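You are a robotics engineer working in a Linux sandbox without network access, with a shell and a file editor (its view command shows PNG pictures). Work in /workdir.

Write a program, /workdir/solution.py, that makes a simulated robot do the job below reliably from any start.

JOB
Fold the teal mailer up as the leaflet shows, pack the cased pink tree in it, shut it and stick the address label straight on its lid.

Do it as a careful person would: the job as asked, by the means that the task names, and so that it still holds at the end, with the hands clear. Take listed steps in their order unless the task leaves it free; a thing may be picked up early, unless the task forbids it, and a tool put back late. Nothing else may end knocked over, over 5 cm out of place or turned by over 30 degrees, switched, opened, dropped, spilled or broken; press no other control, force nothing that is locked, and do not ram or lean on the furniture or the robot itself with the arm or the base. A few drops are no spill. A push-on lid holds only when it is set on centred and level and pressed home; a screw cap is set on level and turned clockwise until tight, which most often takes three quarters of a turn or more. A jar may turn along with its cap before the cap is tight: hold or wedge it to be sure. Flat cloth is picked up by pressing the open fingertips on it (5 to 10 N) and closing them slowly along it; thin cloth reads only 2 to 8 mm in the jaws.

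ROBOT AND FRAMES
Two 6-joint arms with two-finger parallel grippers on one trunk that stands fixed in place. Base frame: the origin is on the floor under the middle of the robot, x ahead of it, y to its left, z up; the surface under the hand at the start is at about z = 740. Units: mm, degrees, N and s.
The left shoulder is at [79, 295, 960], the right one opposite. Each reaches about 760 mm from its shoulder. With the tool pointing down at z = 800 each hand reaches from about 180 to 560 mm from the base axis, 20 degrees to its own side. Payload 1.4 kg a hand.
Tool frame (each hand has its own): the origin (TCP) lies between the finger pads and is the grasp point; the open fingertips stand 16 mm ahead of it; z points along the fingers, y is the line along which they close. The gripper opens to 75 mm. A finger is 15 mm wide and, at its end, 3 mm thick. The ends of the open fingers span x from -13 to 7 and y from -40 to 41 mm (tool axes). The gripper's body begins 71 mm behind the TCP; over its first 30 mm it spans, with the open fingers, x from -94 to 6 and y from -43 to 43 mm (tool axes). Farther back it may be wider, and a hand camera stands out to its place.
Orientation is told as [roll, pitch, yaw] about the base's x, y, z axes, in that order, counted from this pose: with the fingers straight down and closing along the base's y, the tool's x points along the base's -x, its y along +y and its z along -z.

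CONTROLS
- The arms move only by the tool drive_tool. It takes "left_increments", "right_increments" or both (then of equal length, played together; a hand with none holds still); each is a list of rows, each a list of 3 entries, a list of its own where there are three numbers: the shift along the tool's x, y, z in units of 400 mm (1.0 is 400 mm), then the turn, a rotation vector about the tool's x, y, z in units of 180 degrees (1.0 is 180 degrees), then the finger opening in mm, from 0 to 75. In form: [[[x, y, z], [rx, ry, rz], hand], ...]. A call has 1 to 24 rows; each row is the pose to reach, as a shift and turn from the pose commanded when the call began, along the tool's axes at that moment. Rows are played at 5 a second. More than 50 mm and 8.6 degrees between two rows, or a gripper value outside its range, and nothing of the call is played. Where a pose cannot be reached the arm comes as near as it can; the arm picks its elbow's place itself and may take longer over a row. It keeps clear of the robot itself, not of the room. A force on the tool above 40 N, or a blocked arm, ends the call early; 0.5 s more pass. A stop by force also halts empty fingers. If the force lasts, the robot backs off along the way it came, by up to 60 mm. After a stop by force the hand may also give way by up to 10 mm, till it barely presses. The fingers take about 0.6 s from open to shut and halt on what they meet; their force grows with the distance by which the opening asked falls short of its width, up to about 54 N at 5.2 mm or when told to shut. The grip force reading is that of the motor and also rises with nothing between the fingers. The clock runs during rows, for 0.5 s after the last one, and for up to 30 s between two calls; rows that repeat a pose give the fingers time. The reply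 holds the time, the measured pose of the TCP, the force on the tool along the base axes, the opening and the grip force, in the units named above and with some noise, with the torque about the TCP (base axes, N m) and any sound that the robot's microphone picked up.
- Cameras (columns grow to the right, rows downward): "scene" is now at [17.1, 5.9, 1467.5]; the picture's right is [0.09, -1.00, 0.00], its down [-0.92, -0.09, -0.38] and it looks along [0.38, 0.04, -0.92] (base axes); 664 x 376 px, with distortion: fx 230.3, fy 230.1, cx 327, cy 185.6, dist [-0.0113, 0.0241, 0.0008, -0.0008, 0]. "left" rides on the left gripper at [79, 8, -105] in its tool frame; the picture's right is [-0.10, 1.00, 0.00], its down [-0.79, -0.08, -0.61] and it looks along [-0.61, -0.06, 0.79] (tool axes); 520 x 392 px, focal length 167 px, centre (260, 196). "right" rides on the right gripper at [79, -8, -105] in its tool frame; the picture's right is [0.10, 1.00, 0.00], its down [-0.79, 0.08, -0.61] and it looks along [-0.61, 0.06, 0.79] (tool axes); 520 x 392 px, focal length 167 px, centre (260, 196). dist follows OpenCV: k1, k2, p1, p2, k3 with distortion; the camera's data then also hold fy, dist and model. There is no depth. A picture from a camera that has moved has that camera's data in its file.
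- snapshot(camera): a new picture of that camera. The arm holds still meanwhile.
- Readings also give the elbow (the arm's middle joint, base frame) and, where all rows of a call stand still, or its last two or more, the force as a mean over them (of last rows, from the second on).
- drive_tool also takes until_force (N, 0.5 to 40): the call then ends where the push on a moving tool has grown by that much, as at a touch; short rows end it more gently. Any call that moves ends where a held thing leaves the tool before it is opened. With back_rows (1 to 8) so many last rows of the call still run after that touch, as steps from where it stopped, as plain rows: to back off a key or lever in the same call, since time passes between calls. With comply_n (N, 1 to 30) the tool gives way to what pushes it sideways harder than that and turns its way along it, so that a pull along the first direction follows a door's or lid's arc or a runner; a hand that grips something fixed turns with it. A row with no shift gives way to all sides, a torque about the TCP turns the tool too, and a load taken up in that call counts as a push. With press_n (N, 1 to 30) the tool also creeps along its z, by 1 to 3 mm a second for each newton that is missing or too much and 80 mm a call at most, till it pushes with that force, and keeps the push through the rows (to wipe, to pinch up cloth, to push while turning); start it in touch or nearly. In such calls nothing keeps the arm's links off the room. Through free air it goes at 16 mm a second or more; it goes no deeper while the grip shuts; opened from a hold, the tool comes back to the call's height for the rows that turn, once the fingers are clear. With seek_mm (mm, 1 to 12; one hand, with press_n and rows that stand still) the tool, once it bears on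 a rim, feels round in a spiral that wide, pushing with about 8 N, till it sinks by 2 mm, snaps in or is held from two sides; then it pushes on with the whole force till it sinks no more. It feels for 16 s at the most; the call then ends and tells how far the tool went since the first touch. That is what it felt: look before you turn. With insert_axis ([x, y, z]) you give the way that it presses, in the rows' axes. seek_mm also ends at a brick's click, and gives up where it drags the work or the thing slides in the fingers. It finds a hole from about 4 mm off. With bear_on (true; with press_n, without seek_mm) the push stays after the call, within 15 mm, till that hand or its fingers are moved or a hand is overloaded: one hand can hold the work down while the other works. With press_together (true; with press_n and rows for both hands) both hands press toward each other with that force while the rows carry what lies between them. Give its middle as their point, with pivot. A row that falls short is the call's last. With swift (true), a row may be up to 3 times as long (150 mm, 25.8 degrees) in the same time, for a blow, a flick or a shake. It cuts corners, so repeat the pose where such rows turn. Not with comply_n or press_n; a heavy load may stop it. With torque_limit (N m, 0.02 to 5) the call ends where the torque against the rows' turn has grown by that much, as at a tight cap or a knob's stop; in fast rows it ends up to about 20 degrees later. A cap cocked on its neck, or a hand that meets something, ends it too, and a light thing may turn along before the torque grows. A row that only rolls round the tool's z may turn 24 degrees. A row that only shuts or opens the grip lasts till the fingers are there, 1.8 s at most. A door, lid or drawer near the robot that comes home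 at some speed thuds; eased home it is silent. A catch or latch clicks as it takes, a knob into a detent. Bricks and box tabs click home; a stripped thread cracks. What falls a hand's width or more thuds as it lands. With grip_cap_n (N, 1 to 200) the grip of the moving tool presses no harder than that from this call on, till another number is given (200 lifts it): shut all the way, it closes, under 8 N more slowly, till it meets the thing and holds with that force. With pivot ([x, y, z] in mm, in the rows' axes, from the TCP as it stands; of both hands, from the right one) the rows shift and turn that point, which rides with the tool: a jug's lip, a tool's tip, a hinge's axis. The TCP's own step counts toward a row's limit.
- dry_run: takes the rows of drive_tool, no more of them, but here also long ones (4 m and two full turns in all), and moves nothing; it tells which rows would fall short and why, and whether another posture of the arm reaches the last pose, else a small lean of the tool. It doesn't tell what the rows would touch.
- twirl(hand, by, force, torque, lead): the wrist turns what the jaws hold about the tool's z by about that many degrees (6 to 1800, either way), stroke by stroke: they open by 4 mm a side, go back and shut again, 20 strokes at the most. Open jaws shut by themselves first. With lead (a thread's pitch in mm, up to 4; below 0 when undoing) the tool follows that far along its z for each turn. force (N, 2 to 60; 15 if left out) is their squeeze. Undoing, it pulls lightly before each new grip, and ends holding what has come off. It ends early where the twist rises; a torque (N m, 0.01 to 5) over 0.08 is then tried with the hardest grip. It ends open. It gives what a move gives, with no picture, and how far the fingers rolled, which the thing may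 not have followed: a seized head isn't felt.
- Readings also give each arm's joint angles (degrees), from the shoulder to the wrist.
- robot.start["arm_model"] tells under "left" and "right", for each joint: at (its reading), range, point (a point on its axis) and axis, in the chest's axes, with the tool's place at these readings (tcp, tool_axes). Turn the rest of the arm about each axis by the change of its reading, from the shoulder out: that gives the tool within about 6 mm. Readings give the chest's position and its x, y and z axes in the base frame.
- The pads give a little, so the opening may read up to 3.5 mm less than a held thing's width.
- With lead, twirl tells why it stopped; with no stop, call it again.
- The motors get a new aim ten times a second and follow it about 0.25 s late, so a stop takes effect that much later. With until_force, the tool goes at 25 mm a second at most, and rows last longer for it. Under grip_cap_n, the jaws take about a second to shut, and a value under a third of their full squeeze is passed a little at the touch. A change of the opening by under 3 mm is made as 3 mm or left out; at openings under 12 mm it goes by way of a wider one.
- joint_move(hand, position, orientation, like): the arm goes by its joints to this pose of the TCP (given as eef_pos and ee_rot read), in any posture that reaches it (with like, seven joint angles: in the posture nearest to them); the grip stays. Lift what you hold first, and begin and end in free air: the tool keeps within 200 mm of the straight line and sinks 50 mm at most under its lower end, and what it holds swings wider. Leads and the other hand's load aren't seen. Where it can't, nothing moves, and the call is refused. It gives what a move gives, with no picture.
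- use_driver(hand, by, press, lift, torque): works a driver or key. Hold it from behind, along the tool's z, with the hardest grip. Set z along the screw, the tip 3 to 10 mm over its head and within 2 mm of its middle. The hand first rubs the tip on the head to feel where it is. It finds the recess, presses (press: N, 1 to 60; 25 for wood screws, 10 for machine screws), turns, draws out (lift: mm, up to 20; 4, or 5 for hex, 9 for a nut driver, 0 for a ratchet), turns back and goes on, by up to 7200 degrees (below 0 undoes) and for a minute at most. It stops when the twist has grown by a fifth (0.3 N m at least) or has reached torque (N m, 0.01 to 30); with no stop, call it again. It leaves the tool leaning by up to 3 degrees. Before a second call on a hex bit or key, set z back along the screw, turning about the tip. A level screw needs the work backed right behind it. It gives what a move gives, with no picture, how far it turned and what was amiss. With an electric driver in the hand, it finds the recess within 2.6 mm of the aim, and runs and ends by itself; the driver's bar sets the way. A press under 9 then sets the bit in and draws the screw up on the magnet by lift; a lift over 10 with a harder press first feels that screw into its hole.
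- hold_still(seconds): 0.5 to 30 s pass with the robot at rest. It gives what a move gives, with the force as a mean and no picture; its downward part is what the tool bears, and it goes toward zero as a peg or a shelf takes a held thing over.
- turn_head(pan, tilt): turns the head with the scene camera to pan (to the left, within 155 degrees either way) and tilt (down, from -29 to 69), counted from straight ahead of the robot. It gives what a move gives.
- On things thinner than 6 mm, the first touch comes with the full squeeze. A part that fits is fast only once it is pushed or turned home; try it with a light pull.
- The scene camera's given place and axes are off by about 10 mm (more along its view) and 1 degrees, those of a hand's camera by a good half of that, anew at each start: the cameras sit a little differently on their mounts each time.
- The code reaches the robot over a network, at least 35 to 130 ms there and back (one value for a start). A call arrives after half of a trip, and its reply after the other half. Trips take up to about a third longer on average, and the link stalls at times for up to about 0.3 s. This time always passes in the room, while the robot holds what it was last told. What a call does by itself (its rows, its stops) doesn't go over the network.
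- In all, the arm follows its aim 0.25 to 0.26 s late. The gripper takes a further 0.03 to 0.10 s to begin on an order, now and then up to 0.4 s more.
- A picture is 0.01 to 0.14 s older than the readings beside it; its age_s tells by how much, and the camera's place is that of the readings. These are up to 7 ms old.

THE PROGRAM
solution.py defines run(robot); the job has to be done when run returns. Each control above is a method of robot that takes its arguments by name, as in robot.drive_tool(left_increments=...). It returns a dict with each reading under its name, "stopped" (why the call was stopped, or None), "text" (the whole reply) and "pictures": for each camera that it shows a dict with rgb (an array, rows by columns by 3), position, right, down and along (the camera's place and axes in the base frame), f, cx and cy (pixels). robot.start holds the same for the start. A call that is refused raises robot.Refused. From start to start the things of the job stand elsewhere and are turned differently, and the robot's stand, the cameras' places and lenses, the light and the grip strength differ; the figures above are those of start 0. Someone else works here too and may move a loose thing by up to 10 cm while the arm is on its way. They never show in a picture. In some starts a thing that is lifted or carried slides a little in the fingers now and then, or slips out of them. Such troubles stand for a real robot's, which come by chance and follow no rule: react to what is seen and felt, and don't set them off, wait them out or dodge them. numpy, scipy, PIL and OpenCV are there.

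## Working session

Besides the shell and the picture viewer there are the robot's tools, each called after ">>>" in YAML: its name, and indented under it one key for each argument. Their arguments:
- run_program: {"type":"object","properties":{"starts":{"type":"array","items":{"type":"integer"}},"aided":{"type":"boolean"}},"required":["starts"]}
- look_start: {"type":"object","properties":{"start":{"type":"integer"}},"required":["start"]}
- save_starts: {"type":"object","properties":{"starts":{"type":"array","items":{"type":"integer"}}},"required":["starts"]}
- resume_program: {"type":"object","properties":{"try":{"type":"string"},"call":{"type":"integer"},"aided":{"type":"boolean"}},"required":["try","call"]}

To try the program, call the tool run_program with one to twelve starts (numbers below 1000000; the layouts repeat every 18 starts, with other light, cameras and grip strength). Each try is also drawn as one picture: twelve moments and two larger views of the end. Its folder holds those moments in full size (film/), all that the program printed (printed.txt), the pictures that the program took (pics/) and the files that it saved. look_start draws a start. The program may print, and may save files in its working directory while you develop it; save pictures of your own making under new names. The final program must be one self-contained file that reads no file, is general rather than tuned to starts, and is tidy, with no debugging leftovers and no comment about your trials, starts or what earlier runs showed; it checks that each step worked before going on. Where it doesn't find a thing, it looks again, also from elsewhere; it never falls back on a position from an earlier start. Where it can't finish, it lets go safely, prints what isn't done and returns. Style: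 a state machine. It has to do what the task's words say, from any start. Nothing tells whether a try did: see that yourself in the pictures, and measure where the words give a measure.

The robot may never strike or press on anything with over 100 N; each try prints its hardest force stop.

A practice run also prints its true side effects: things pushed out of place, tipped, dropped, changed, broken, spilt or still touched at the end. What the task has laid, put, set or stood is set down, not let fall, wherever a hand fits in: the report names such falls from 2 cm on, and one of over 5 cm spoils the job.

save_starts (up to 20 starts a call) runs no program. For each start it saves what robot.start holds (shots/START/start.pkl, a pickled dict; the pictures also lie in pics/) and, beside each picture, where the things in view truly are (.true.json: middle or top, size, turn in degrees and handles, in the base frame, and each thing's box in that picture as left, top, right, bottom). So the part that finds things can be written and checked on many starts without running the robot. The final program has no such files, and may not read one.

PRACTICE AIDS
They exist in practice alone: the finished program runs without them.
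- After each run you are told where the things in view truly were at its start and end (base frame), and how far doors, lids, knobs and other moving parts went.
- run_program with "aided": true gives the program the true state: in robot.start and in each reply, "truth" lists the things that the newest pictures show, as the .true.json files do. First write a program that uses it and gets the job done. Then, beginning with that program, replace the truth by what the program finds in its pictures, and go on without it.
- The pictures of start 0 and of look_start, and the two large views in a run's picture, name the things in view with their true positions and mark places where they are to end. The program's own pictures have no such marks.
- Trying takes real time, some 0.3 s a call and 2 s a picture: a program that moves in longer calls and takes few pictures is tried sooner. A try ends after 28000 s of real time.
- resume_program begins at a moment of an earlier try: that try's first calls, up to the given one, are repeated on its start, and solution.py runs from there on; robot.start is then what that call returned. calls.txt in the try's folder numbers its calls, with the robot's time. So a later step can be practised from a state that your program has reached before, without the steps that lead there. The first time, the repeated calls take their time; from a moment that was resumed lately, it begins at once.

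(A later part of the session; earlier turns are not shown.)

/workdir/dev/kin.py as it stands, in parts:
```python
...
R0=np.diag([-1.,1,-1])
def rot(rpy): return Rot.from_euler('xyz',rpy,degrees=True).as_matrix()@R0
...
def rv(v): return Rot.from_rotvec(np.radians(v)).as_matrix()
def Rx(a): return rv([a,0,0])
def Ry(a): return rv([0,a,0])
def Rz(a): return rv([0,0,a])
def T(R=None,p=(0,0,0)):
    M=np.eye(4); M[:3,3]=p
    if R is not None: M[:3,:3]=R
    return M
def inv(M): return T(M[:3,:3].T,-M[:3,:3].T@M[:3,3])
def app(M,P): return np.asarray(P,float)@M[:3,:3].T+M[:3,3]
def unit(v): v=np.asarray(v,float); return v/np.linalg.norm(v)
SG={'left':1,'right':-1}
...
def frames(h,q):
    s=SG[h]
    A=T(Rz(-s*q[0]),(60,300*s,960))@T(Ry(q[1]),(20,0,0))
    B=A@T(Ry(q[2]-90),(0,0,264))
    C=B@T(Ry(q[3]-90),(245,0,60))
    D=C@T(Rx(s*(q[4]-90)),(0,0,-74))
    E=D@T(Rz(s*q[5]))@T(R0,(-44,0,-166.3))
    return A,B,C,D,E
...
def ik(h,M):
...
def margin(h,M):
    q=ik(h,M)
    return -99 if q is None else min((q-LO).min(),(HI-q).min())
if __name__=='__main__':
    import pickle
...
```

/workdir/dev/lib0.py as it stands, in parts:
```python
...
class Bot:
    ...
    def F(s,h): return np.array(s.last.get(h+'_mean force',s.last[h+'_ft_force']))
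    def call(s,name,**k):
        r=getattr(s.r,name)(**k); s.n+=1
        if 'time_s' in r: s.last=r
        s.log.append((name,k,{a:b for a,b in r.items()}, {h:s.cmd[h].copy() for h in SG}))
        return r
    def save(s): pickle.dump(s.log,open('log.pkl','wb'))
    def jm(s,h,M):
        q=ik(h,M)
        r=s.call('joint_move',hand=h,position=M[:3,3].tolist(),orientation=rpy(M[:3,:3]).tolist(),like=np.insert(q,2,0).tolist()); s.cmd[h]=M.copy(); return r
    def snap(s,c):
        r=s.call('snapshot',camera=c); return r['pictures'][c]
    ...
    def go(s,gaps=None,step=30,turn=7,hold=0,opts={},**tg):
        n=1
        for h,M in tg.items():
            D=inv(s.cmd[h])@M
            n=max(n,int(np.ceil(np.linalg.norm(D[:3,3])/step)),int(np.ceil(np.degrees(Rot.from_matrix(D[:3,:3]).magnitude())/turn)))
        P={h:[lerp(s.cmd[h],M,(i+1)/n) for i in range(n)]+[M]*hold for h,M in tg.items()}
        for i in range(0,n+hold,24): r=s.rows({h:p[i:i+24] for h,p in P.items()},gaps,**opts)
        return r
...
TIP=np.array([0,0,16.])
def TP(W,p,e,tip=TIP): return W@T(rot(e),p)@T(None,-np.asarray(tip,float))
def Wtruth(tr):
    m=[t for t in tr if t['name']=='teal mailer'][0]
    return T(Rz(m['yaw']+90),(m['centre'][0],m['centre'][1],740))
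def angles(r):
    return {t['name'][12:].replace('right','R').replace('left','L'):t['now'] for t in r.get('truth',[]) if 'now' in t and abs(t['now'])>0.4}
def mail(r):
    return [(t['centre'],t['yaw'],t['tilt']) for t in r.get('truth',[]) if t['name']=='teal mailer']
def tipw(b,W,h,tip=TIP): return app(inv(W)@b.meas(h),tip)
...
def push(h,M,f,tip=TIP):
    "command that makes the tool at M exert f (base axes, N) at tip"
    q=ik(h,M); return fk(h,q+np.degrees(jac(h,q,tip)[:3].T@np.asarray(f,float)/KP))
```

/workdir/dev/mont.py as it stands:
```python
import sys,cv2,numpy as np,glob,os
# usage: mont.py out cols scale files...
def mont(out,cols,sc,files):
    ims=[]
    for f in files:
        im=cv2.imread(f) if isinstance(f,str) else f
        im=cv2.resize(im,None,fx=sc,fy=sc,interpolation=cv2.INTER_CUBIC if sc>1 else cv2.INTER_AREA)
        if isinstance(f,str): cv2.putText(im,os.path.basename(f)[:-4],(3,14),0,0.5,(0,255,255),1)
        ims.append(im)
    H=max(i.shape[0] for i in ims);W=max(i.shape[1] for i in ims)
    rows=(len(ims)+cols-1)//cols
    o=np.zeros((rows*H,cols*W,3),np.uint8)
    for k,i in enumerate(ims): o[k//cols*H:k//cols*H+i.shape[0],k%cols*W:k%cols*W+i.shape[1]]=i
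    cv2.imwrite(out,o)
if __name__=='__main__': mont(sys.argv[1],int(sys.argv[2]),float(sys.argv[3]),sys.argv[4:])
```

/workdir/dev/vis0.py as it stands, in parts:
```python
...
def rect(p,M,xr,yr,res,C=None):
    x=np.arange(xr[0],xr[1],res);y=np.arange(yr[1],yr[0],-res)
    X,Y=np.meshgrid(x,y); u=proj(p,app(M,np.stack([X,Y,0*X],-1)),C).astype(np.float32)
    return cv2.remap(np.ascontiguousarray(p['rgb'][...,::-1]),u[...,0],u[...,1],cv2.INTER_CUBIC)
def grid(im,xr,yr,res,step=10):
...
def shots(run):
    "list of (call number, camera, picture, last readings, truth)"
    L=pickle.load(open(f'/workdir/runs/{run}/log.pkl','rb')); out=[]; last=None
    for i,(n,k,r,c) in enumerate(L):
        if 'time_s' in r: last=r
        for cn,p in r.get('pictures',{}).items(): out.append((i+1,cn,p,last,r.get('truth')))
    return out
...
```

View /workdir/w/a.png

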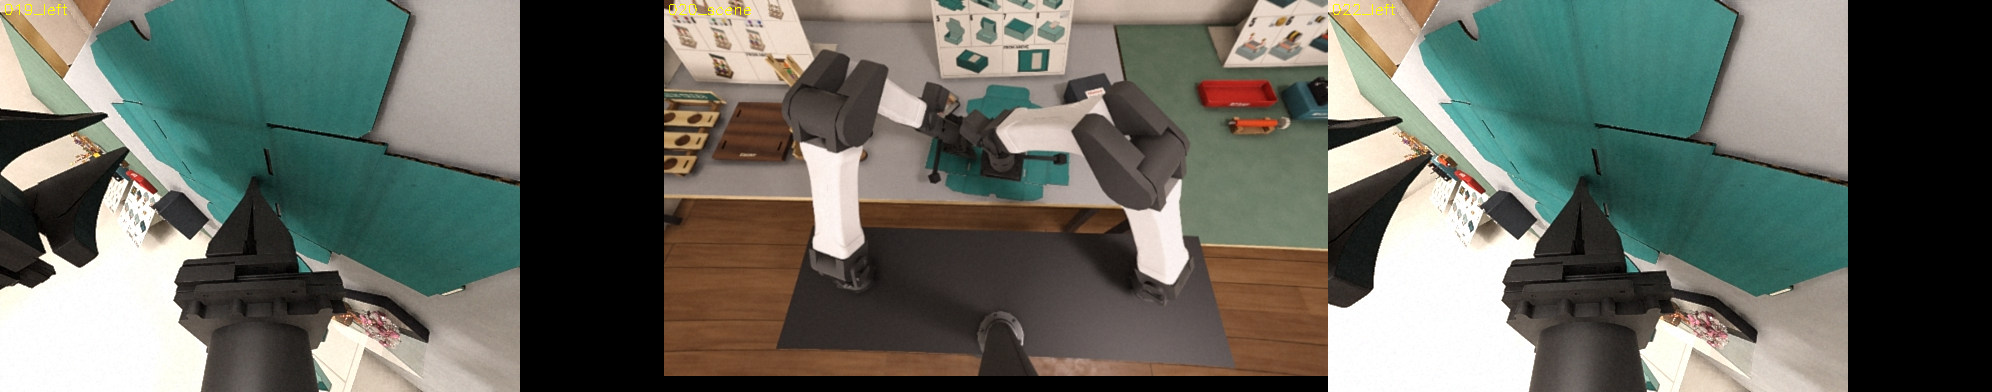

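```bash
cd /workdir/dev; python3 - <<'EOF'
from vis0 import *
from scipy.optimize import least_squares
S=shots('004_start8')
W=T(Rz(-6),(401,14,742.5))
V=W@T(Rz(-90))
out=[]
for k in (1,2):
    n,c,p,r,_=S[k]
    xr=(-230,230);yr=(-160,300)
    out.append(grid(rect(p,V,xr,yr,.5),xr,yr,.5,50))
cv2.imwrite('../w/a.png',np.hstack(out))
EOF
```

```text
(no output)
```

View /workdir/w/a.png

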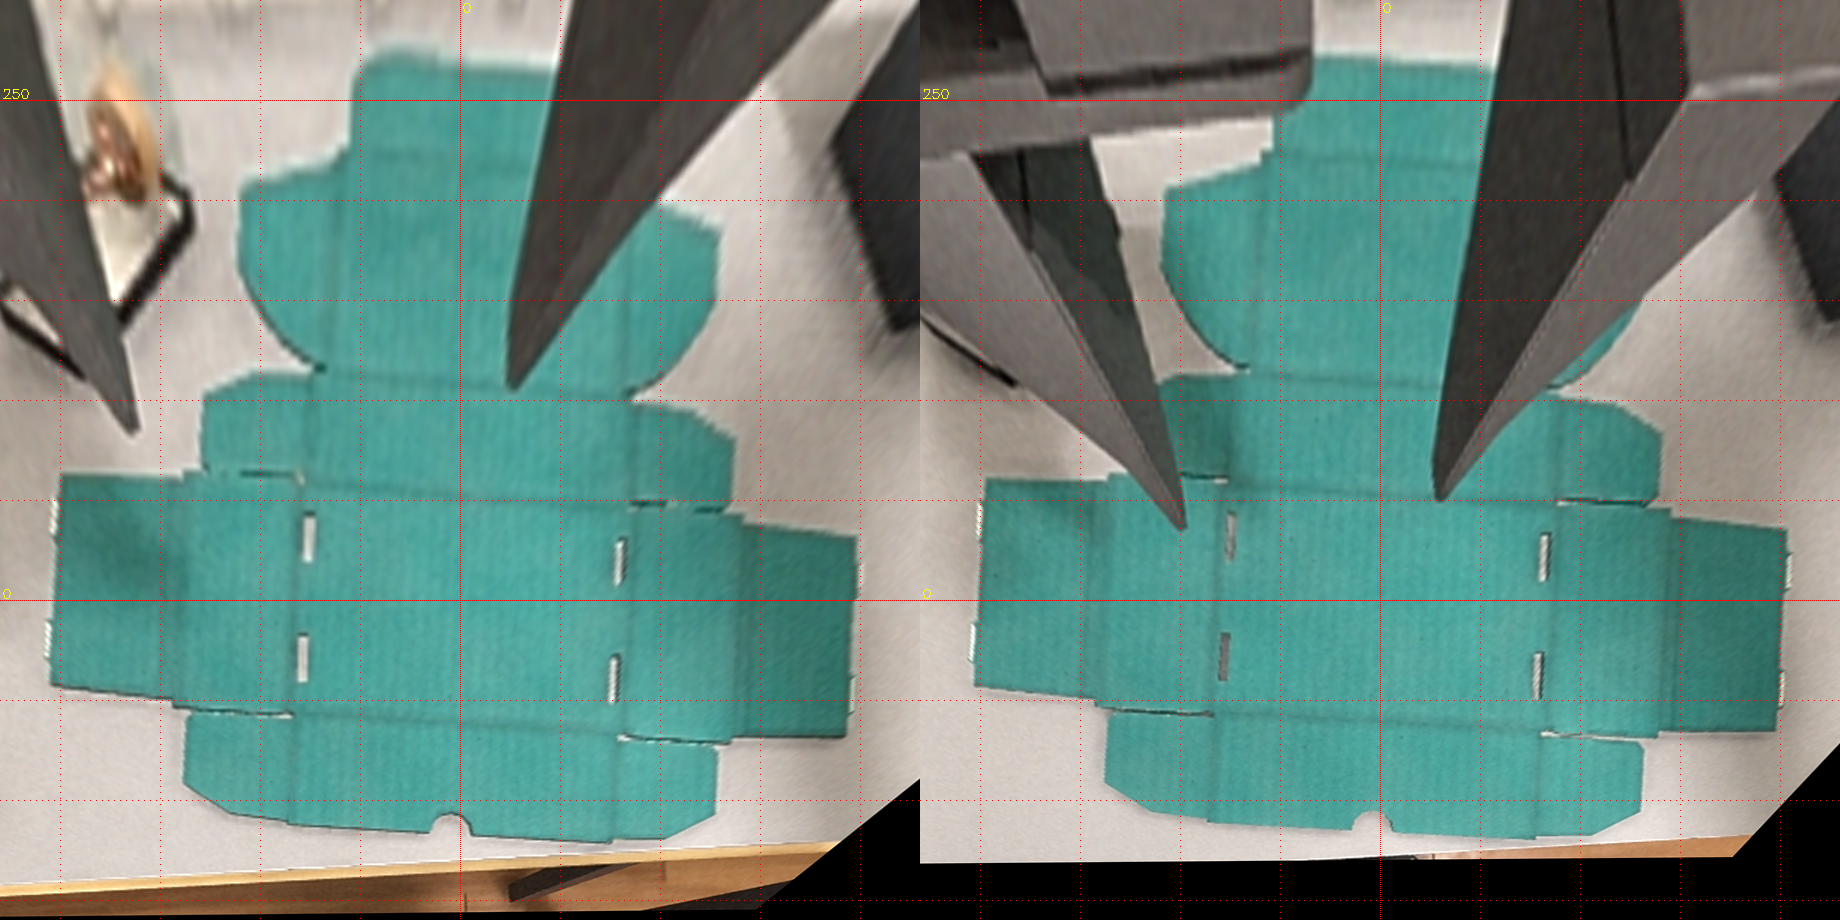

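```bash
cd /workdir/dev; cat > model.py <<'EOF'
"""Mailer frame: X towards the lid, Y left, Z up, origin on the table under the base's middle."""
import numpy as np, cv2
from scipy.spatial import ConvexHull
from kin import *
TH=2.6
def mirror(p): return [(x,-y) for x,y in p]
def sym(p): return p+mirror(p)[::-1]
def arc(cx,cy,r,a0,a1,n): return [(cx+r*np.cos(a),cy+r*np.sin(a)) for a in np.radians(np.linspace(a0,a1,n))]
def panels():
    D={}
    D['base']=(None,None,None,sym([(-59,88),(59,88)]))
    D['front']=('base',(-59,0),(0,1),sym(arc(-116.5,0,10,0,90,5)+[(-116.5,85),(-59,85)]))
    D['back']=('base',(59,0),(0,-1),sym([(59,85),(117,85)]))
    D['lid']=('back',(117,0),(0,-1),sym([(117,77),(231.5,77)]))
    D['tuck']=('lid',(231.5,0),(0,-1),sym([(231.5,73)]+arc(267,58,15,90,0,5)))
    ear=[(61.5,85),(61.5,137),(98,137),(114.5,113),(114.5,85)]
    for s,n in ((1,'L'),(-1,'R')):
        f=lambda p:[(x,s*y) for x,y in p]
        D['fear'+n]=('front',(0,85*s),(s,0),f([(-x,y) for x,y in ear]))
        D['bear'+n]=('back',(0,85*s),(s,0),f(ear))
        D['outer'+n]=('base',(0,88*s),(s,0),f([(-59,88),(-59,146),(59,146),(59,88)]))
        D['top'+n]=('outer'+n,(0,146*s),(s,0),f([(-59,146),(-59,153),(59,153),(59,146)]))
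        D['inner'+n]=('top'+n,(0,153*s),(s,0),f([(-55,153),(-52,208.5),(52,208.5),(55,153)]))
        D['wing'+n]=('lid',(0,77*s),(s,0),f([(120,77),(127,92),(141,108),(158,119),(178,125),(210,125),(226,77)]))
    return D
PAN=panels()
def place(ang,hz=TH/2,PAN=PAN):
    out={}
    for n,(par,pv,ax,poly) in PAN.items():
        if par is None: out[n]=np.eye(4); continue
        c=np.array([*pv,hz]); R=rv(np.array([*ax,0.])*ang.get(n,0))
        out[n]=out[par]@T(R,c-R@c)
    return out
def prism(poly,z0,z1): return np.array([(x,y,z) for z in (z0,z1) for x,y in poly],float)
def box(x,y,z): return np.array([(a,b,c) for a in x for b in y for c in z],float)
def cyl(p,q,r,n=10):
    p,q=np.array(p,float),np.array(q,float); a=unit(q-p); u=unit(np.cross(a,[.3,.5,.81])); v=np.cross(a,u)
    return np.array([c+r*(np.cos(t)*u+np.sin(t)*v) for c in (p,q) for t in np.arange(n)*2*np.pi/n])
class Part:
    def __init__(s,V,step=5):
        s.V=V; h=ConvexHull(V); s.E=np.unique(h.equations.round(5),axis=0); s.tri=h.simplices; s.nrm=h.equations[:,:3]
        pts=[V]
        for t in h.simplices:
            a,b,c=V[t]; n=int(max(np.linalg.norm(a-b),np.linalg.norm(b-c),np.linalg.norm(a-c))/step)+1
            pts.append(np.array([a+(b-a)*i/n+(c-a)*j/n for i in range(n+1) for j in range(n+1-i)]))
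        P=np.vstack(pts); _,k=np.unique(np.round(P/(step*.7)),axis=0,return_index=True); s.P=np.vstack([V,P[k]])
        s.c=V.mean(0); s.r=np.linalg.norm(V-s.c,axis=1).max()
    def sdf(s,X): return (X@s.E[:,:3].T+s.E[:,3]).max(1)
def finger(s):
    sec=[(16,-5,2.6),(-10,-29,7),(-33,-50,18),(-50,-94,24),(-60,-94,24)]
    return [Part(np.array([(x,s*y,z) for z,x0,t in sec[i:i+k] for x in (6,x0) for y in (0,t)],float),3 if i==0 else 5) for i,k in ((0,2),(1,2),(2,3))]
FING={1:finger(1),-1:finger(-1)}
BODY={'body':Part(box((-94,6),(-44,44),(-80,-60))),'crank':Part(box((-94,-70),(-18,18),(-101,-80))),'motor':Part(cyl((-44,0,-80),(-44,0,-195),30),8)}
CAMP={h:{'stalk':Part(box((-15,80),(8*s-8,8*s+5) if s>0 else (8*s-5,8*s+8),(-119,-108))),'cam':Part(box((70,102),(8*s-15,8*s+15),(-130,-98)))} for h,s in SG.items()}
WRIST={'j6':Part(cyl((35,0,-74),(92,0,-74),31),8),'j5':Part(box((-30,40),(-35,35),(-45,30)),10)}
FORE=Part(cyl((0,0,55),(215,0,60),36),14); UPPER=Part(cyl((0,0,0),(0,0,264),42),14)
def hand(h,M,gap,arm=True):
    out=[(f'f{"+" if s>0 else "-"}{i}',p,M@T(None,(0,s*gap/2,0))) for s in (1,-1) for i,p in enumerate(FING[s])]
    out+=[(n,p,M) for n,p in {**BODY,**CAMP[h]}.items()]
    q=ik(h,M) if arm else None
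    if q is not None:
        A,B,C,D,E=frames(h,q); out+=[(n,p,C) for n,p in WRIST.items()]+[('fore',FORE,B),('upper',UPPER,A)]
    return out
MP={n:Part(prism(v[3],0,TH),4) for n,v in PAN.items()}
def mailer(W,ang): return [(n,MP[n],W@M) for n,M in place(ang).items()]
def dist(A,B,lim=25,skip=lambda a,b:False):
    out=[]
    for na,pa,Ma in A:
        for nb,pb,Mb in B:
            if skip(na,nb) or np.linalg.norm(app(Ma,pa.c)-app(Mb,pb.c))>pa.r+pb.r+lim: continue
            D=inv(Mb)@Ma
            d=min(pb.sdf(app(D,pa.P)).min(),pa.sdf(app(inv(D),pb.P)).min())
            if d<lim: out.append((round(float(d),1),na,nb))
    return sorted(out)
def low(A): return min((round(float(app(M,p.V)[:,2].min()-740),1),n) for n,p,M in A)
def look(eye,at,f=900,size=(600,500)):
    a=unit(np.array(at,float)-eye); r=unit(np.cross(a,[0,0,1.])) if abs(a[2])<.999 else np.array([0,-1.,0])
    return dict(position=np.array(eye,float),right=r,down=np.cross(a,r),along=a,f=f,cx=size[0]/2,cy=size[1]/2,size=size)
def render(groups,p):
    C=inv(T(np.c_[p['right'],p['down'],p['along']],p['position'])); w,h=p['size']
    im=np.full((h,w,3),225,np.uint8); zb=np.zeros((h,w))
    for parts,col in groups:
        for n,pt,M in parts:
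            D=C@M; V=app(D,pt.V)
            if V[:,2].min()<5: continue
            U=V[:,:2]/V[:,2:]*p['f']+[p['cx'],p['cy']]
            for t,nr in zip(pt.tri,pt.nrm@D[:3,:3].T):
                d=nr@V[t[0]]
                if d>=0: continue
                x0,y0=np.clip(U[t].min(0).astype(int),0,[w,h]);x1,y1=np.clip(U[t].max(0).astype(int)+2,0,[w,h])
                if x1<=x0 or y1<=y0: continue
                m=np.zeros((y1-y0,x1-x0),np.uint8); cv2.fillConvexPoly(m,((U[t]-[x0,y0])*16).astype(np.int32),1,8,4)
                X,Y=np.meshgrid((np.arange(x0,x1)-p['cx'])/p['f'],(np.arange(y0,y1)-p['cy'])/p['f'])
                iz=np.clip((nr[0]*X+nr[1]*Y+nr[2])/d,1/V[t,2].max(),1/V[t,2].min())
                k=(m>0)&(iz>zb[y0:y1,x0:x1]); zb[y0:y1,x0:x1][k]=iz[k]
                im[y0:y1,x0:x1][k]=np.array(col)*(.55+.45*abs(nr@unit([.4,-.6,-.7])))
    return im
def views(W,ang,hands,eyes=((-600,0,500),(0,-750,150),(0,0,900)),f=1100,size=(520,440)):
    G=[(mailer(W,ang),(170,190,40))]+[(hand(h,M,g),(120,120,200) if h=='left' else (200,130,110)) for h,(M,g) in hands.items()]
    return np.hstack([render(G,look(app(W,e),app(W,(20,0,70)),f,size)) for e in eyes])
def report(W,ang,hands,lim=6):
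    H={h:hand(h,M,g) for h,(M,g) in hands.items()}; m=mailer(W,ang); s=''
    for h in H: s+=f' {h[0]}: lim {margin(h,hands[h][0]):.0f} low {low(H[h])} {dist(H[h],m,lim)[:3]}'
    if len(H)==2: s+=f' hh {dist(H["left"],H["right"],25)[:2]}'
    return s
EOF
python3 - <<'EOF'
from lib0 import *
from model import *
W=T(Rz(-6),(401,14,740))
H=dict(left=(TP(W,[0,60,2],[-35,-15,0]),0),right=(TP(W,[-74,-55,55],[-10,0,90],[0,15,16]),30))
print(report(W,dict(front=75),H))
cv2.imwrite('../w/a.png',views(W,dict(front=75),H))
EOF
```

```text
 l: lim 57 low (-1.0, 'f+0') [(-1.3, 'f+0', 'base'), (-1.0, 'f-0', 'base')] r: lim 47 low (54.5, 'f+0') [(-0.9, 'f+0', 'front')] hh []
```

View /workdir/w/a.png

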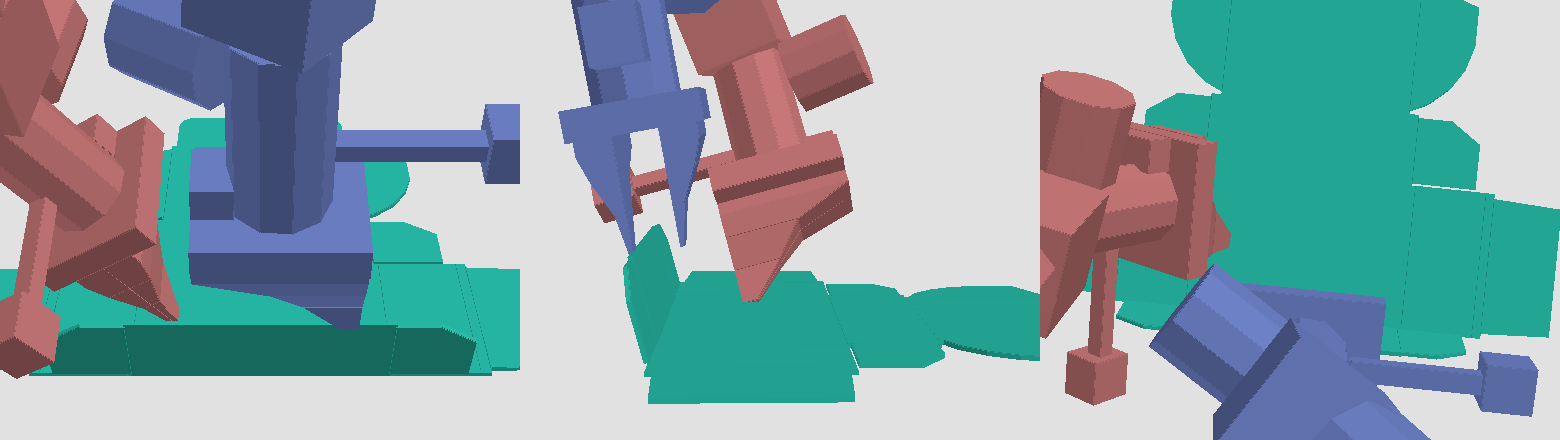

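```bash
cd /workdir/dev; python3 - <<'EOF'
from lib0 import *
from model import *
L=pickle.load(open('../runs/012_start8/log.pkl','rb'))
std=set(L[0][2].keys())
for i in range(10,18):
    r=L[i][2]
    if 'time_s' not in r: continue
    H={h:hand(h,T(rot(r[h+'_ee_rot']),r[h+'_eef_pos']),r[h+'_finger_gap']) for h in SG}
    print(i+1,r['time_s'],len(L[i][1]['right_increments']),[(k,r[k]) for k in r if k not in std],r['right_eef_pos'],L[i+1][3]['right'][:3,3],dist(H['left'],H['right'],60)[:2])
EOF
```

```text
11 17.2 4 [] [318.6, -32.9, 774.0] [323.8 -29.3 782.9] [(32.5, 'body', 'body'), (32.5, 'body', 'f-2')]
12 18.5 4 [] [323.4, -32.5, 788.6] [325.5 -32.3 791.3] [(34.9, 'body', 'body'), (35.6, 'body', 'f-2')]
13 19.9 4 [] [327.7, -36.7, 794.7] [328.8 -35.3 797.2] [(37.7, 'body', 'body'), (38.7, 'body', 'f-2')]
14 21.3 4 [] [333.7, -37.6, 801.7] [333.3 -38.1 800.3] [(39.7, 'body', 'body'), (40.8, 'body', 'f-2')]
15 22.6 4 [] [338.6, -41.0, 801.5] [338.6 -40.7 800.3] [(38.7, 'body', 'body'), (39.8, 'body', 'f-2')]
18 24.9 8 [] [331.0, -35.1, 824.2] [330.5 -33.9 826. ] [(48.3, 'body', 'body'), (52.5, 'body', 'f-2')]
```

```bash
cd /workdir; cat > /workdir/solution.py <<'EOF'
import sys; sys.path.insert(0,'/workdir/dev')
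from lib0 import *
def run(robot):
    b=Bot(robot); W=Wtruth(robot.start['truth']); Wr=W[:3,:3]
    def st(tag,h='right',tip=TIP):
        r=b.log[-1][2]; print(b.n,tag,tipw(b,W,h,tip),'F',Wr.T@b.F(h),list(angles(r).items()),mail(r)[0][:2])
    b.go(left=b.cmd['left'],right=b.cmd['right'],gaps=dict(left=0,right=30),hold=3)
    eL=[-35,-15,0]; tip=[0,15,16]
    b.jm('left',TP(W,[0,40,60],eL))
    b.snap('left')
    b.go(left=TP(W,[0,40,5],eL),hold=1)
    b.go(left=push('left',TP(W,[0,40,2],eL),[0,0,-6]),hold=2)
    b.go(left=push('left',TP(W,[25,40,2],eL),[2,0,-6]),hold=2,step=8); st('drag','left')
    W=Wtruth(b.log[-1][2]['truth']); Wr=W[:3,:3]
    b.go(left=TP(W,[0,50,20],eL)); b.go(left=TP(W,[10,60,5],eL),hold=1)
    b.go(left=push('left',TP(W,[10,60,2],eL),[0,0,-20]),hold=2)
    b.jm('right',TP(W,[-125,-60,40],[-10,0,90],tip))
    def mv(x,z,f,ro=10,gap=30,tip=tip):
        b.go(right=push('right',TP(W,[x,-60,z],[-ro,0,90],tip),Wr@f,tip),hold=2,step=5,turn=4,gaps=dict(right=gap)); st(str(np.array([x,z])),tip=tip)
    def arc(th,r,N,Ft,ro=10):
        c,s=np.cos(np.radians(th)),np.sin(np.radians(th))
        mv(-59-r*c,r*s,[N*c+Ft*s,0,-N*s+Ft*c],ro)
    mv(-124,0,[0,0,-2]); mv(-117,0,[3,0,-1.5]); mv(-116,0,[8,0,-1])
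    for th in (5,15,30,45,60): arc(th,57,8,1.5)
    b.snap('left')
    arc(60,80,0,0)
    b.snap('left')
    b.save()
EOF
```

```text
(no output)
```

>>> run_program:
  starts: [8]
  aided: true

```text
start 8: the program ran to its end; ended at 29 s after 21 calls; force stops 0; side effects: post box is still touched; picture: runs/013_start8/film.png
truly, at the start (base frame, mm): teal mailer middle [401.0, 14.0, 741.0], turned -96.0 degrees; cased pink tree middle [578.0, 191.0, 760.0], turned 142.0 degrees; teal mailer inside top [405.0, 14.0, 743.0], turned -96.0 degrees; address label middle [566.0, -280.0, 815.0], turned -73.0 degrees; orange carnelian tree middle [371.0, 485.0, 772.0], turned -90.0 degrees; yellow citrine tree middle [406.0, 425.0, 772.0], turned -90.0 degrees; purple amethyst tree middle [451.0, 485.0, 772.0], turned -90.0 degrees; blue sodalite tree middle [486.0, 425.0, 772.0], turned -90.0 degrees; stepped side middle [483.0, 551.0, 850.0], turned -90.0 degrees; stepped side middle [483.0, 599.0, 850.0], turned -90.0 degrees; slotted block middle [484.0, 575.0, 750.0], turned -90.0 degrees; green aventurine tree middle [536.0, 485.0, 772.0], turned -90.0 degrees; new roller middle [531.0, -750.0, 766.0], turned -90.0 degrees; roller cradle middle [531.0, -745.0, 752.0], turned -90.0 degrees; red garnet tree middle [571.0, 425.0, 772.0], turned -90.0 degrees; teal mailer left inner wall middle [421.0, 195.0, 741.0], turned to 0.0 degrees (shut 90.0, open 0.0)
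truly, at the end (base frame, mm): teal mailer middle [418.0, 8.0, 741.0], turned -93.0 degrees; cased pink tree middle [578.0, 191.0, 760.0], turned 142.0 degrees; teal mailer inside top [422.0, 8.0, 743.0], turned -93.0 degrees; address label middle [566.0, -280.0, 815.0], turned -73.0 degrees; teal mailer left outer wall middle [424.0, 126.0, 742.0], turned to 0.0 degrees (shut 90.0, open 0.0); teal mailer left wall top middle [426.0, 158.0, 742.0], turned to -0.0 degrees (shut 90.0, open 0.0); teal mailer left back ear middle [510.0, 115.0, 742.0], turned to 0.0 degrees (shut 90.0, open 0.0); teal mailer right front ear middle [325.0, -98.0, 742.0], turned to 0.0 degrees (shut 90.0, open 0.0); teal mailer left front ear middle [337.0, 124.0, 742.0], turned to 0.0 degrees (shut 90.0, open 0.0); teal mailer front wall middle [330.0, 13.0, 741.0], turned to 0.0 degrees (shut 90.0, open 0.0); teal mailer left inner wall middle [427.0, 190.0, 742.0], turned to -0.0 degrees (shut 90.0, open 0.0); teal mailer back wall middle [506.0, 4.0, 742.0], turned to 0.0 degrees (shut 90.0, open 0.0); teal mailer right outer wall middle [411.0, -109.0, 742.0], turned to 0.0 degrees (shut 90.0, open 0.0); teal mailer right wall top middle [410.0, -141.0, 742.0], turned to 0.0 degrees (shut 90.0, open 0.0); teal mailer left lid wing middle [598.0, 97.0, 742.0], turned to 0.0 degrees (shut 90.0, open 0.0); teal mailer right inner wall middle [408.0, -173.0, 742.0], turned to 0.0 degrees (shut 90.0, open 0.0)
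truly, parts that move: teal mailer left inner wall turns from 90 (shut) to 0 (open) degrees: 0 at the start, 0 to 0 on the way, -0 at the end; teal mailer left outer wall turns from 90 (shut) to 0 (open) degrees: -0 at the start, -0 to -0 on the way, 0 at the end; teal mailer front wall turns from 90 (shut) to 0 (open) degrees: 0 at the start, 0 to 0 on the way, 0 at the end; teal mailer left wall top turns from 90 (shut) to 0 (open) degrees: 0 at the start, 0 to 0 on the way, -0 at the end; teal mailer left front ear turns from 90 (shut) to 0 (open) degrees: -0 at the start, -0 to -0 on the way, 0 at the end; teal mailer back wall turns from 90 (shut) to 0 (open) degrees: -0 at the start, -0 to -0 on the way, 0 at the end; teal mailer left back ear turns from 90 (shut) to 0 (open) degrees: 0 at the start, 0 to 0 on the way, 0 at the end; teal mailer right outer wall turns from 90 (shut) to 0 (open) degrees: -0 at the start, -0 to -0 on the way, 0 at the end
6 drag [11.7 39.9  0.1] F [-3.8  0.7  6.1] [] ([412.0, 10.0, 741.0], -97.0)
11 [-124    0] [-125.9  -61.4    1.9] F [-0.5  0.2  4.6] [] ([411.0, 10.0, 741.0], -97.0)
12 [-117    0] [-116.2  -60.8    2.3] F [-3.8 -2.8  1.1] [] ([412.0, 10.0, 741.0], -97.0)
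13 [-116    0] [-105.9  -62.3    3.1] F [-2.6  1.  -0.6] [] ([417.0, 8.0, 741.0], -93.0)
14 [-115.8    5. ] [-87.5 -55.4  14.3] F [ 0.6  1.  -1.1] [] ([418.0, 8.0, 741.0], -93.0)
15 [-114.1   14.8] [-84.3 -55.8  22.4] F [-0.4 -0.9 -0.8] [] ([418.0, 8.0, 741.0], -93.0)
16 [-108.4   28.5] [-82.7 -60.   29.3] F [-0.4 -0.5 -1.6] [] ([418.0, 8.0, 741.0], -93.0)
17 [-99.3  40.3] [-78.1 -61.7  37. ] F [-0.5 -0.4 -0.5] [] ([418.0, 8.0, 741.0], -93.0)
18 [-87.5  49.4] [-72.9 -62.6  42.4] F [-1.4 -1.6  0.8] [] ([418.0, 8.0, 741.0], -93.0)
20 [-99.   69.3] [-97.9 -60.5  67.6] F [ 2.   3.2 -0.8] [] ([418.0, 8.0, 741.0], -93.0)
```

```bash
cd /workdir; cat > /workdir/solution.py <<'EOF'
import sys; sys.path.insert(0,'/workdir/dev')
from lib0 import *
from model import *
def HP(W,p,yaw,pitch,roll=0,tip=TIP): return W@T(Rz(yaw)@Rx(roll)@Ry(pitch)@R0,p)@T(None,-np.asarray(tip,float))
def run(robot):
    b=Bot(robot); W=Wtruth(robot.start['truth']); Wr=W[:3,:3]
    def st(tag,h='right',tip=TIP):
        r=b.log[-1][2]; print(b.n,tag,tipw(b,W,h,tip),'F',Wr.T@b.F(h),list(angles(r).items()),mail(r)[0][:2])
    b.go(left=b.cmd['left'],right=b.cmd['right'],gaps=dict(left=40,right=20),hold=3)
    tl=[6,0,16]; tip=[6,10,16]
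    L=lambda p:HP(W,p,-80,-30,0,tl)
    b.jm('left',L([0,20,60]))
    b.snap('left')
    b.go(left=L([0,20,5]),hold=1)
    b.go(left=push('left',L([0,20,2]),[0,0,-6]),hold=2)
    b.go(left=push('left',L([30,20,2]),[3,0,-6]),hold=2,step=8); st('drag','left',tl)
    W=Wtruth(b.log[-1][2]['truth']); Wr=W[:3,:3]
    b.go(left=L([0,20,20])); b.go(left=L([15,20,5]),hold=1)
    b.go(left=push('left',L([15,20,2]),[0,0,-22]),hold=2)
    Rr=lambda x,z,ro:HP(W,[x,-25,z],90,-30,-ro,tip)
    b.jm('right',Rr(-125,40,8))
    def mv(x,z,f,ro=8):
        b.go(right=push('right',Rr(x,z,ro),Wr@f,tip),hold=2,step=5,turn=4); st(str(np.array([x,z])),tip=tip)
    def arc(th,r,N,Ft,ro=8):
        c,s=np.cos(np.radians(th)),np.sin(np.radians(th))
        mv(-59-r*c,r*s,[N*c+Ft*s,0,-N*s+Ft*c],ro)
    mv(-124,0,[0,0,-2]); mv(-117,0,[3,0,-1.5]); mv(-116,0,[8,0,-1])
    for th in (5,15,30,45,60): arc(th,57,8,1.5)
    b.snap('left')
    arc(60,80,0,0)
    b.snap('left')
    b.save()
if __name__=='__main__':
    W=T(Rz(-6),(425,14,740))
    for x,z in ((-116,0),(-88,50),(-20,40)):
        print(report(W,{},dict(left=(HP(W,[15,20,2],-80,-30,0,[6,0,16]),40),right=(HP(W,[x,-25,z],90,-30,-8,[6,10,16]),20))))
EOF
python3 solution.py
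```

```text
 l: lim 64 low (2.0, 'f+0') [(-0.6, 'f+0', 'base'), (-0.6, 'f-0', 'base')] r: lim 49 low (-0.4, 'f+0') [(-0.3, 'f+0', 'front'), (0.2, 'f-0', 'front')] hh []
 l: lim 64 low (2.0, 'f+0') [(-0.6, 'f+0', 'base'), (-0.6, 'f-0', 'base')] r: lim 56 low (49.6, 'f+0') [] hh [(21.1, 'body', 'body'), (22.8, 'f-2', 'body')]
 l: lim 64 low (2.0, 'f+0') [(-0.6, 'f+0', 'base'), (-0.6, 'f-0', 'base')] r: lim 69 low (39.6, 'f+0') [] hh [(-11.2, 'motor', 'f-2'), (-10.6, 'body', 'f-2')]
```

>>> run_program:
  starts: [8]
  aided: true

```text
start 8: the program ran to its end; ended at 30 s after 21 calls; force stops 0; side effects: post box is still touched; picture: runs/014_start8/film.png
truly, at the start (base frame, mm): teal mailer middle [401.0, 14.0, 741.0], turned -96.0 degrees; cased pink tree middle [578.0, 191.0, 760.0], turned 142.0 degrees; teal mailer inside top [405.0, 14.0, 743.0], turned -96.0 degrees; address label middle [566.0, -280.0, 815.0], turned -73.0 degrees; orange carnelian tree middle [371.0, 485.0, 772.0], turned -90.0 degrees; yellow citrine tree middle [406.0, 425.0, 772.0], turned -90.0 degrees; purple amethyst tree middle [451.0, 485.0, 772.0], turned -90.0 degrees; blue sodalite tree middle [486.0, 425.0, 772.0], turned -90.0 degrees; stepped side middle [483.0, 551.0, 850.0], turned -90.0 degrees; stepped side middle [483.0, 599.0, 850.0], turned -90.0 degrees; slotted block middle [484.0, 575.0, 750.0], turned -90.0 degrees; green aventurine tree middle [536.0, 485.0, 772.0], turned -90.0 degrees; new roller middle [531.0, -750.0, 766.0], turned -90.0 degrees; roller cradle middle [531.0, -745.0, 752.0], turned -90.0 degrees; red garnet tree middle [571.0, 425.0, 772.0], turned -90.0 degrees; teal mailer left inner wall middle [421.0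, 195.0, 741.0], turned to 0.0 degrees (shut 90.0, open 0.0)
truly, at the end (base frame, mm): teal mailer middle [424.0, 10.0, 741.0], turned -97.0 degrees; cased pink tree middle [578.0, 191.0, 760.0], turned 142.0 degrees; teal mailer inside top [428.0, 10.0, 743.0], turned -97.0 degrees; address label middle [566.0, -280.0, 815.0], turned -73.0 degrees; teal mailer back wall middle [512.0, 0.0, 742.0], turned to 0.0 degrees (shut 90.0, open 0.0); teal mailer front wall middle [337.0, 20.0, 742.0], turned to 0.9 degrees (shut 90.0, open 0.0); teal mailer left outer wall middle [438.0, 127.0, 742.0], turned to 0.0 degrees (shut 90.0, open 0.0); teal mailer right front ear middle [326.0, -90.0, 742.0], turned to 0.0 degrees (shut 90.0, open 0.0); teal mailer left back ear middle [523.0, 111.0, 742.0], turned to 0.0 degrees (shut 90.0, open 0.0); teal mailer left wall top middle [441.0, 159.0, 742.0], turned to -0.0 degrees (shut 90.0, open 0.0); teal mailer left front ear middle [351.0, 130.0, 742.0], turned to 0.0 degrees (shut 90.0, open 0.0); teal mailer right outer wall middle [411.0, -107.0, 742.0], turned to 0.0 degrees (shut 90.0, open 0.0); teal mailer left inner wall middle [445.0, 191.0, 742.0], turned to -0.0 degrees (shut 90.0, open 0.0); teal mailer lid middle [598.0, -10.0, 742.0], turned to -0.0 degrees (shut 90.0, open 0.0); teal mailer right wall top middle [407.0, -139.0, 742.0], turned to -0.0 degrees (shut 90.0, open 0.0); teal mailer left lid wing middle [610.0, 88.0, 742.0], turned to 0.0 degrees (shut 90.0, open 0.0)
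truly, parts that move: teal mailer left inner wall turns from 90 (shut) to 0 (open) degrees: 0 at the start, 0 to 0 on the way, -0 at the end; teal mailer front wall turns from 90 (shut) to 0 (open) degrees: 0 at the start, 0 to 2.7 on the way, 0.9 at the end; teal mailer back wall turns from 90 (shut) to 0 (open) degrees: -0 at the start, -0 to -0 on the way, 0 at the end; teal mailer left outer wall turns from 90 (shut) to 0 (open) degrees: -0 at the start, -0 to -0 on the way, 0 at the end; teal mailer left front ear turns from 90 (shut) to 0 (open) degrees: -0 at the start, -0 to -0 on the way, 0 at the end; teal mailer left back ear turns from 90 (shut) to 0 (open) degrees: 0 at the start, 0 to 0 on the way, 0 at the end; teal mailer left wall top turns from 90 (shut) to 0 (open) degrees: 0 at the start, 0 to 0 on the way, -0 at the end; teal mailer right outer wall turns from 90 (shut) to 0 (open) degrees: -0 at the start, -0 to -0 on the way, 0 at the end
6 drag [29.2 21.   2.6] F [-3.5  0.5  6. ] [] ([422.0, 11.0, 741.0], -97.0)
11 [-124    0] [-126.5  -28.7    2.2] F [-1.7 -2.6  7.3] [] ([422.0, 11.0, 741.0], -97.0)
12 [-117    0] [-114.6  -27.6    2.6] F [-3.4 -2.5  1.8] [] ([422.0, 11.0, 741.0], -97.0)
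13 [-116    0] [-112.5  -28.     2.6] F [-6.3 -0.2 -0. ] [] ([423.0, 11.0, 741.0], -97.0)
14 [-115.8    5. ] [-111.2  -28.4    6. ] F [-3.3  1.2 -2.2] [('front wall', 2.7)] ([423.0, 10.0, 741.0], -97.0)
15 [-114.1   14.8] [-80.3 -24.   27.1] F [ 0.1 -0.  -0.8] [('front wall', 0.9)] ([424.0, 10.0, 741.0], -96.0)
16 [-108.4   28.5] [-77.7 -28.5  32.6] F [ 0.4  0.7 -1.9] [('front wall', 0.9)] ([424.0, 10.0, 741.0], -96.0)
17 [-99.3  40.3] [-76.9 -34.9  35. ] F [ 0.1  0.5 -1.7] [('front wall', 0.9)] ([424.0, 10.0, 741.0], -96.0)
18 [-87.5  49.4] [-73.6 -38.3  39.5] F [-2.5 -2.3  0.5] [('front wall', 0.9)] ([424.0, 10.0, 741.0], -96.0)
20 [-99.   69.3] [-98.5 -25.8  67.3] F [ 1.5  2.1 -1.7] [('front wall', 0.9)] ([424.0, 10.0, 741.0], -97.0)
```

```bash
cd /workdir/dev; python3 - <<'EOF'
from vis0 import *
from mont import mont
out=[]
for s in (8,0):
    d=pickle.load(open(f'../shots/{s}/start.pkl','rb')); p=d['pictures']['scene']
    V=T(Rz(-90),(0,0,890)); xr=(-500,500);yr=(-200,300)
    out.append(grid(rect(p,V,xr,yr,1.25),xr,yr,1.25,20))
cv2.imwrite('../w/a.png',np.hstack(out))
EOF
```

```text
(no output)
```

View /workdir/w/a.png

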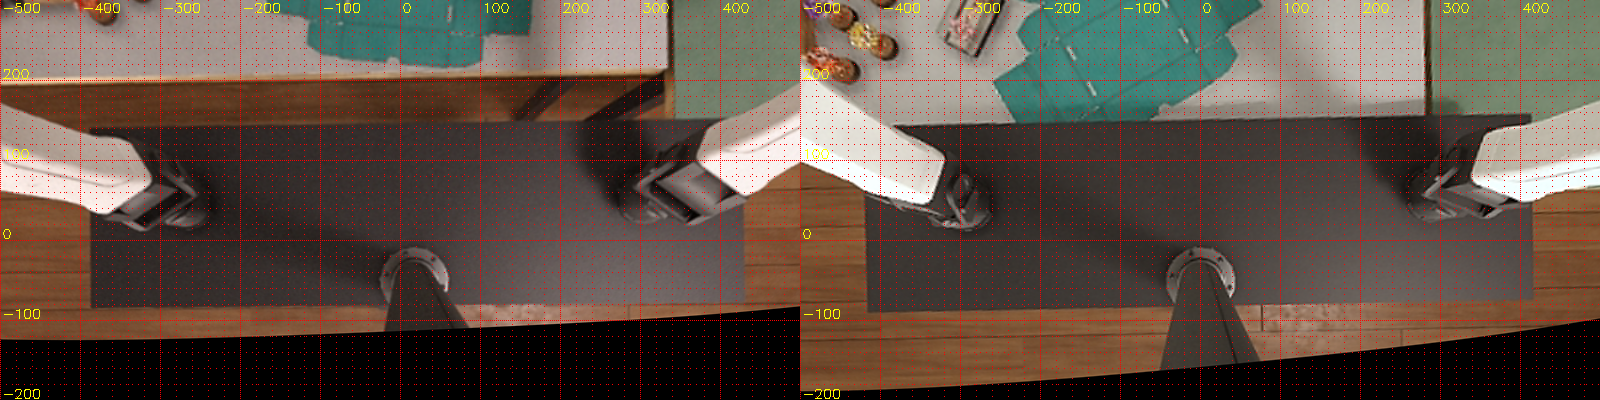

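```bash
cd /workdir; cat >> dev/lib0.py <<'EOF'
def HP(W,p,yaw,pitch,roll=0,tip=TIP): return W@T(Rz(yaw)@Rx(roll)@Ry(pitch)@R0,p)@T(None,-np.asarray(tip,float))
EOF
cat > /workdir/solution.py <<'EOF'
import sys; sys.path.insert(0,'/workdir/dev')
from lib0 import *
from model import *
def run(robot):
    b=Bot(robot); W=Wtruth(robot.start['truth']); Wr=W[:3,:3]
    def st(tag,h='right',tip=TIP):
        r=b.log[-1][2]; print(b.n,tag,tipw(b,W,h,tip),'F',Wr.T@b.F(h),list(angles(r).items()),mail(r)[0][0][:2])
    b.go(left=b.cmd['left'],right=b.cmd['right'],gaps=dict(left=30,right=0),hold=3)
    tl=[6,0,16]; tip=[6,0,16]
    L=lambda p:HP(W,p,-80,-30,0,tl)
    b.jm('left',L([0,0,60]))
    b.snap('left')
    b.go(left=L([0,0,5]),hold=1)
    b.go(left=push('left',L([0,0,2]),[0,0,-6]),hold=2)
    b.go(left=push('left',L([-42,0,2]),[-3,0,-6]),hold=2,step=8); st('drag','left',tl)
    W=Wtruth(b.log[-1][2]['truth']); Wr=W[:3,:3]
    b.go(left=L([0,0,20])); b.go(left=L([25,30,5]),hold=1)
    b.go(left=push('left',L([25,30,2]),[0,0,-22]),hold=2)
    Rr=lambda x,z,ro:HP(W,[x,-55,z],85,-35,-ro,tip)
    b.jm('right',Rr(-135,40,20))
    def mv(x,z,f,ro=20,tag=''):
        b.go(right=push('right',Rr(x,z,ro),Wr@f,tip),hold=2,step=6,turn=4); st(tag,tip=tip)
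    def edge(th,N,Ft):
        c,s=np.cos(np.radians(th)),np.sin(np.radians(th))
        mv(-59-57.5*c-1,57.5*s-12,[N*c+Ft*s,0,-N*s+Ft*c],tag=f'edge{th}')
    def back(th,r=46,Ft=0):
        c,s=np.cos(np.radians(th)),np.sin(np.radians(th))
        mv(-59-r*c-4*s,r*s-4*c,[Ft*s,0,Ft*c],tag=f'back{th}')
    mv(-135,-12,[0,0,0]); edge(0,4,0)
    for th in (8,16,25,40,55): edge(th,4,2)
    b.snap('right')
    mv(-125,20,[0,0,0],tag='off')
    edge(55,2,2); edge(70,1,2); back(90,Ft=2)
    mv(-115,35,[0,0,0],tag='off')
    back(90,Ft=2); back(105,Ft=2); back(120,Ft=2)
    b.snap('left')
    mv(-105,45,[0,0,0],tag='off')
    b.call('hold_still',seconds=10); st('wait')
    b.save()
EOF
```

```text
(no output)
```

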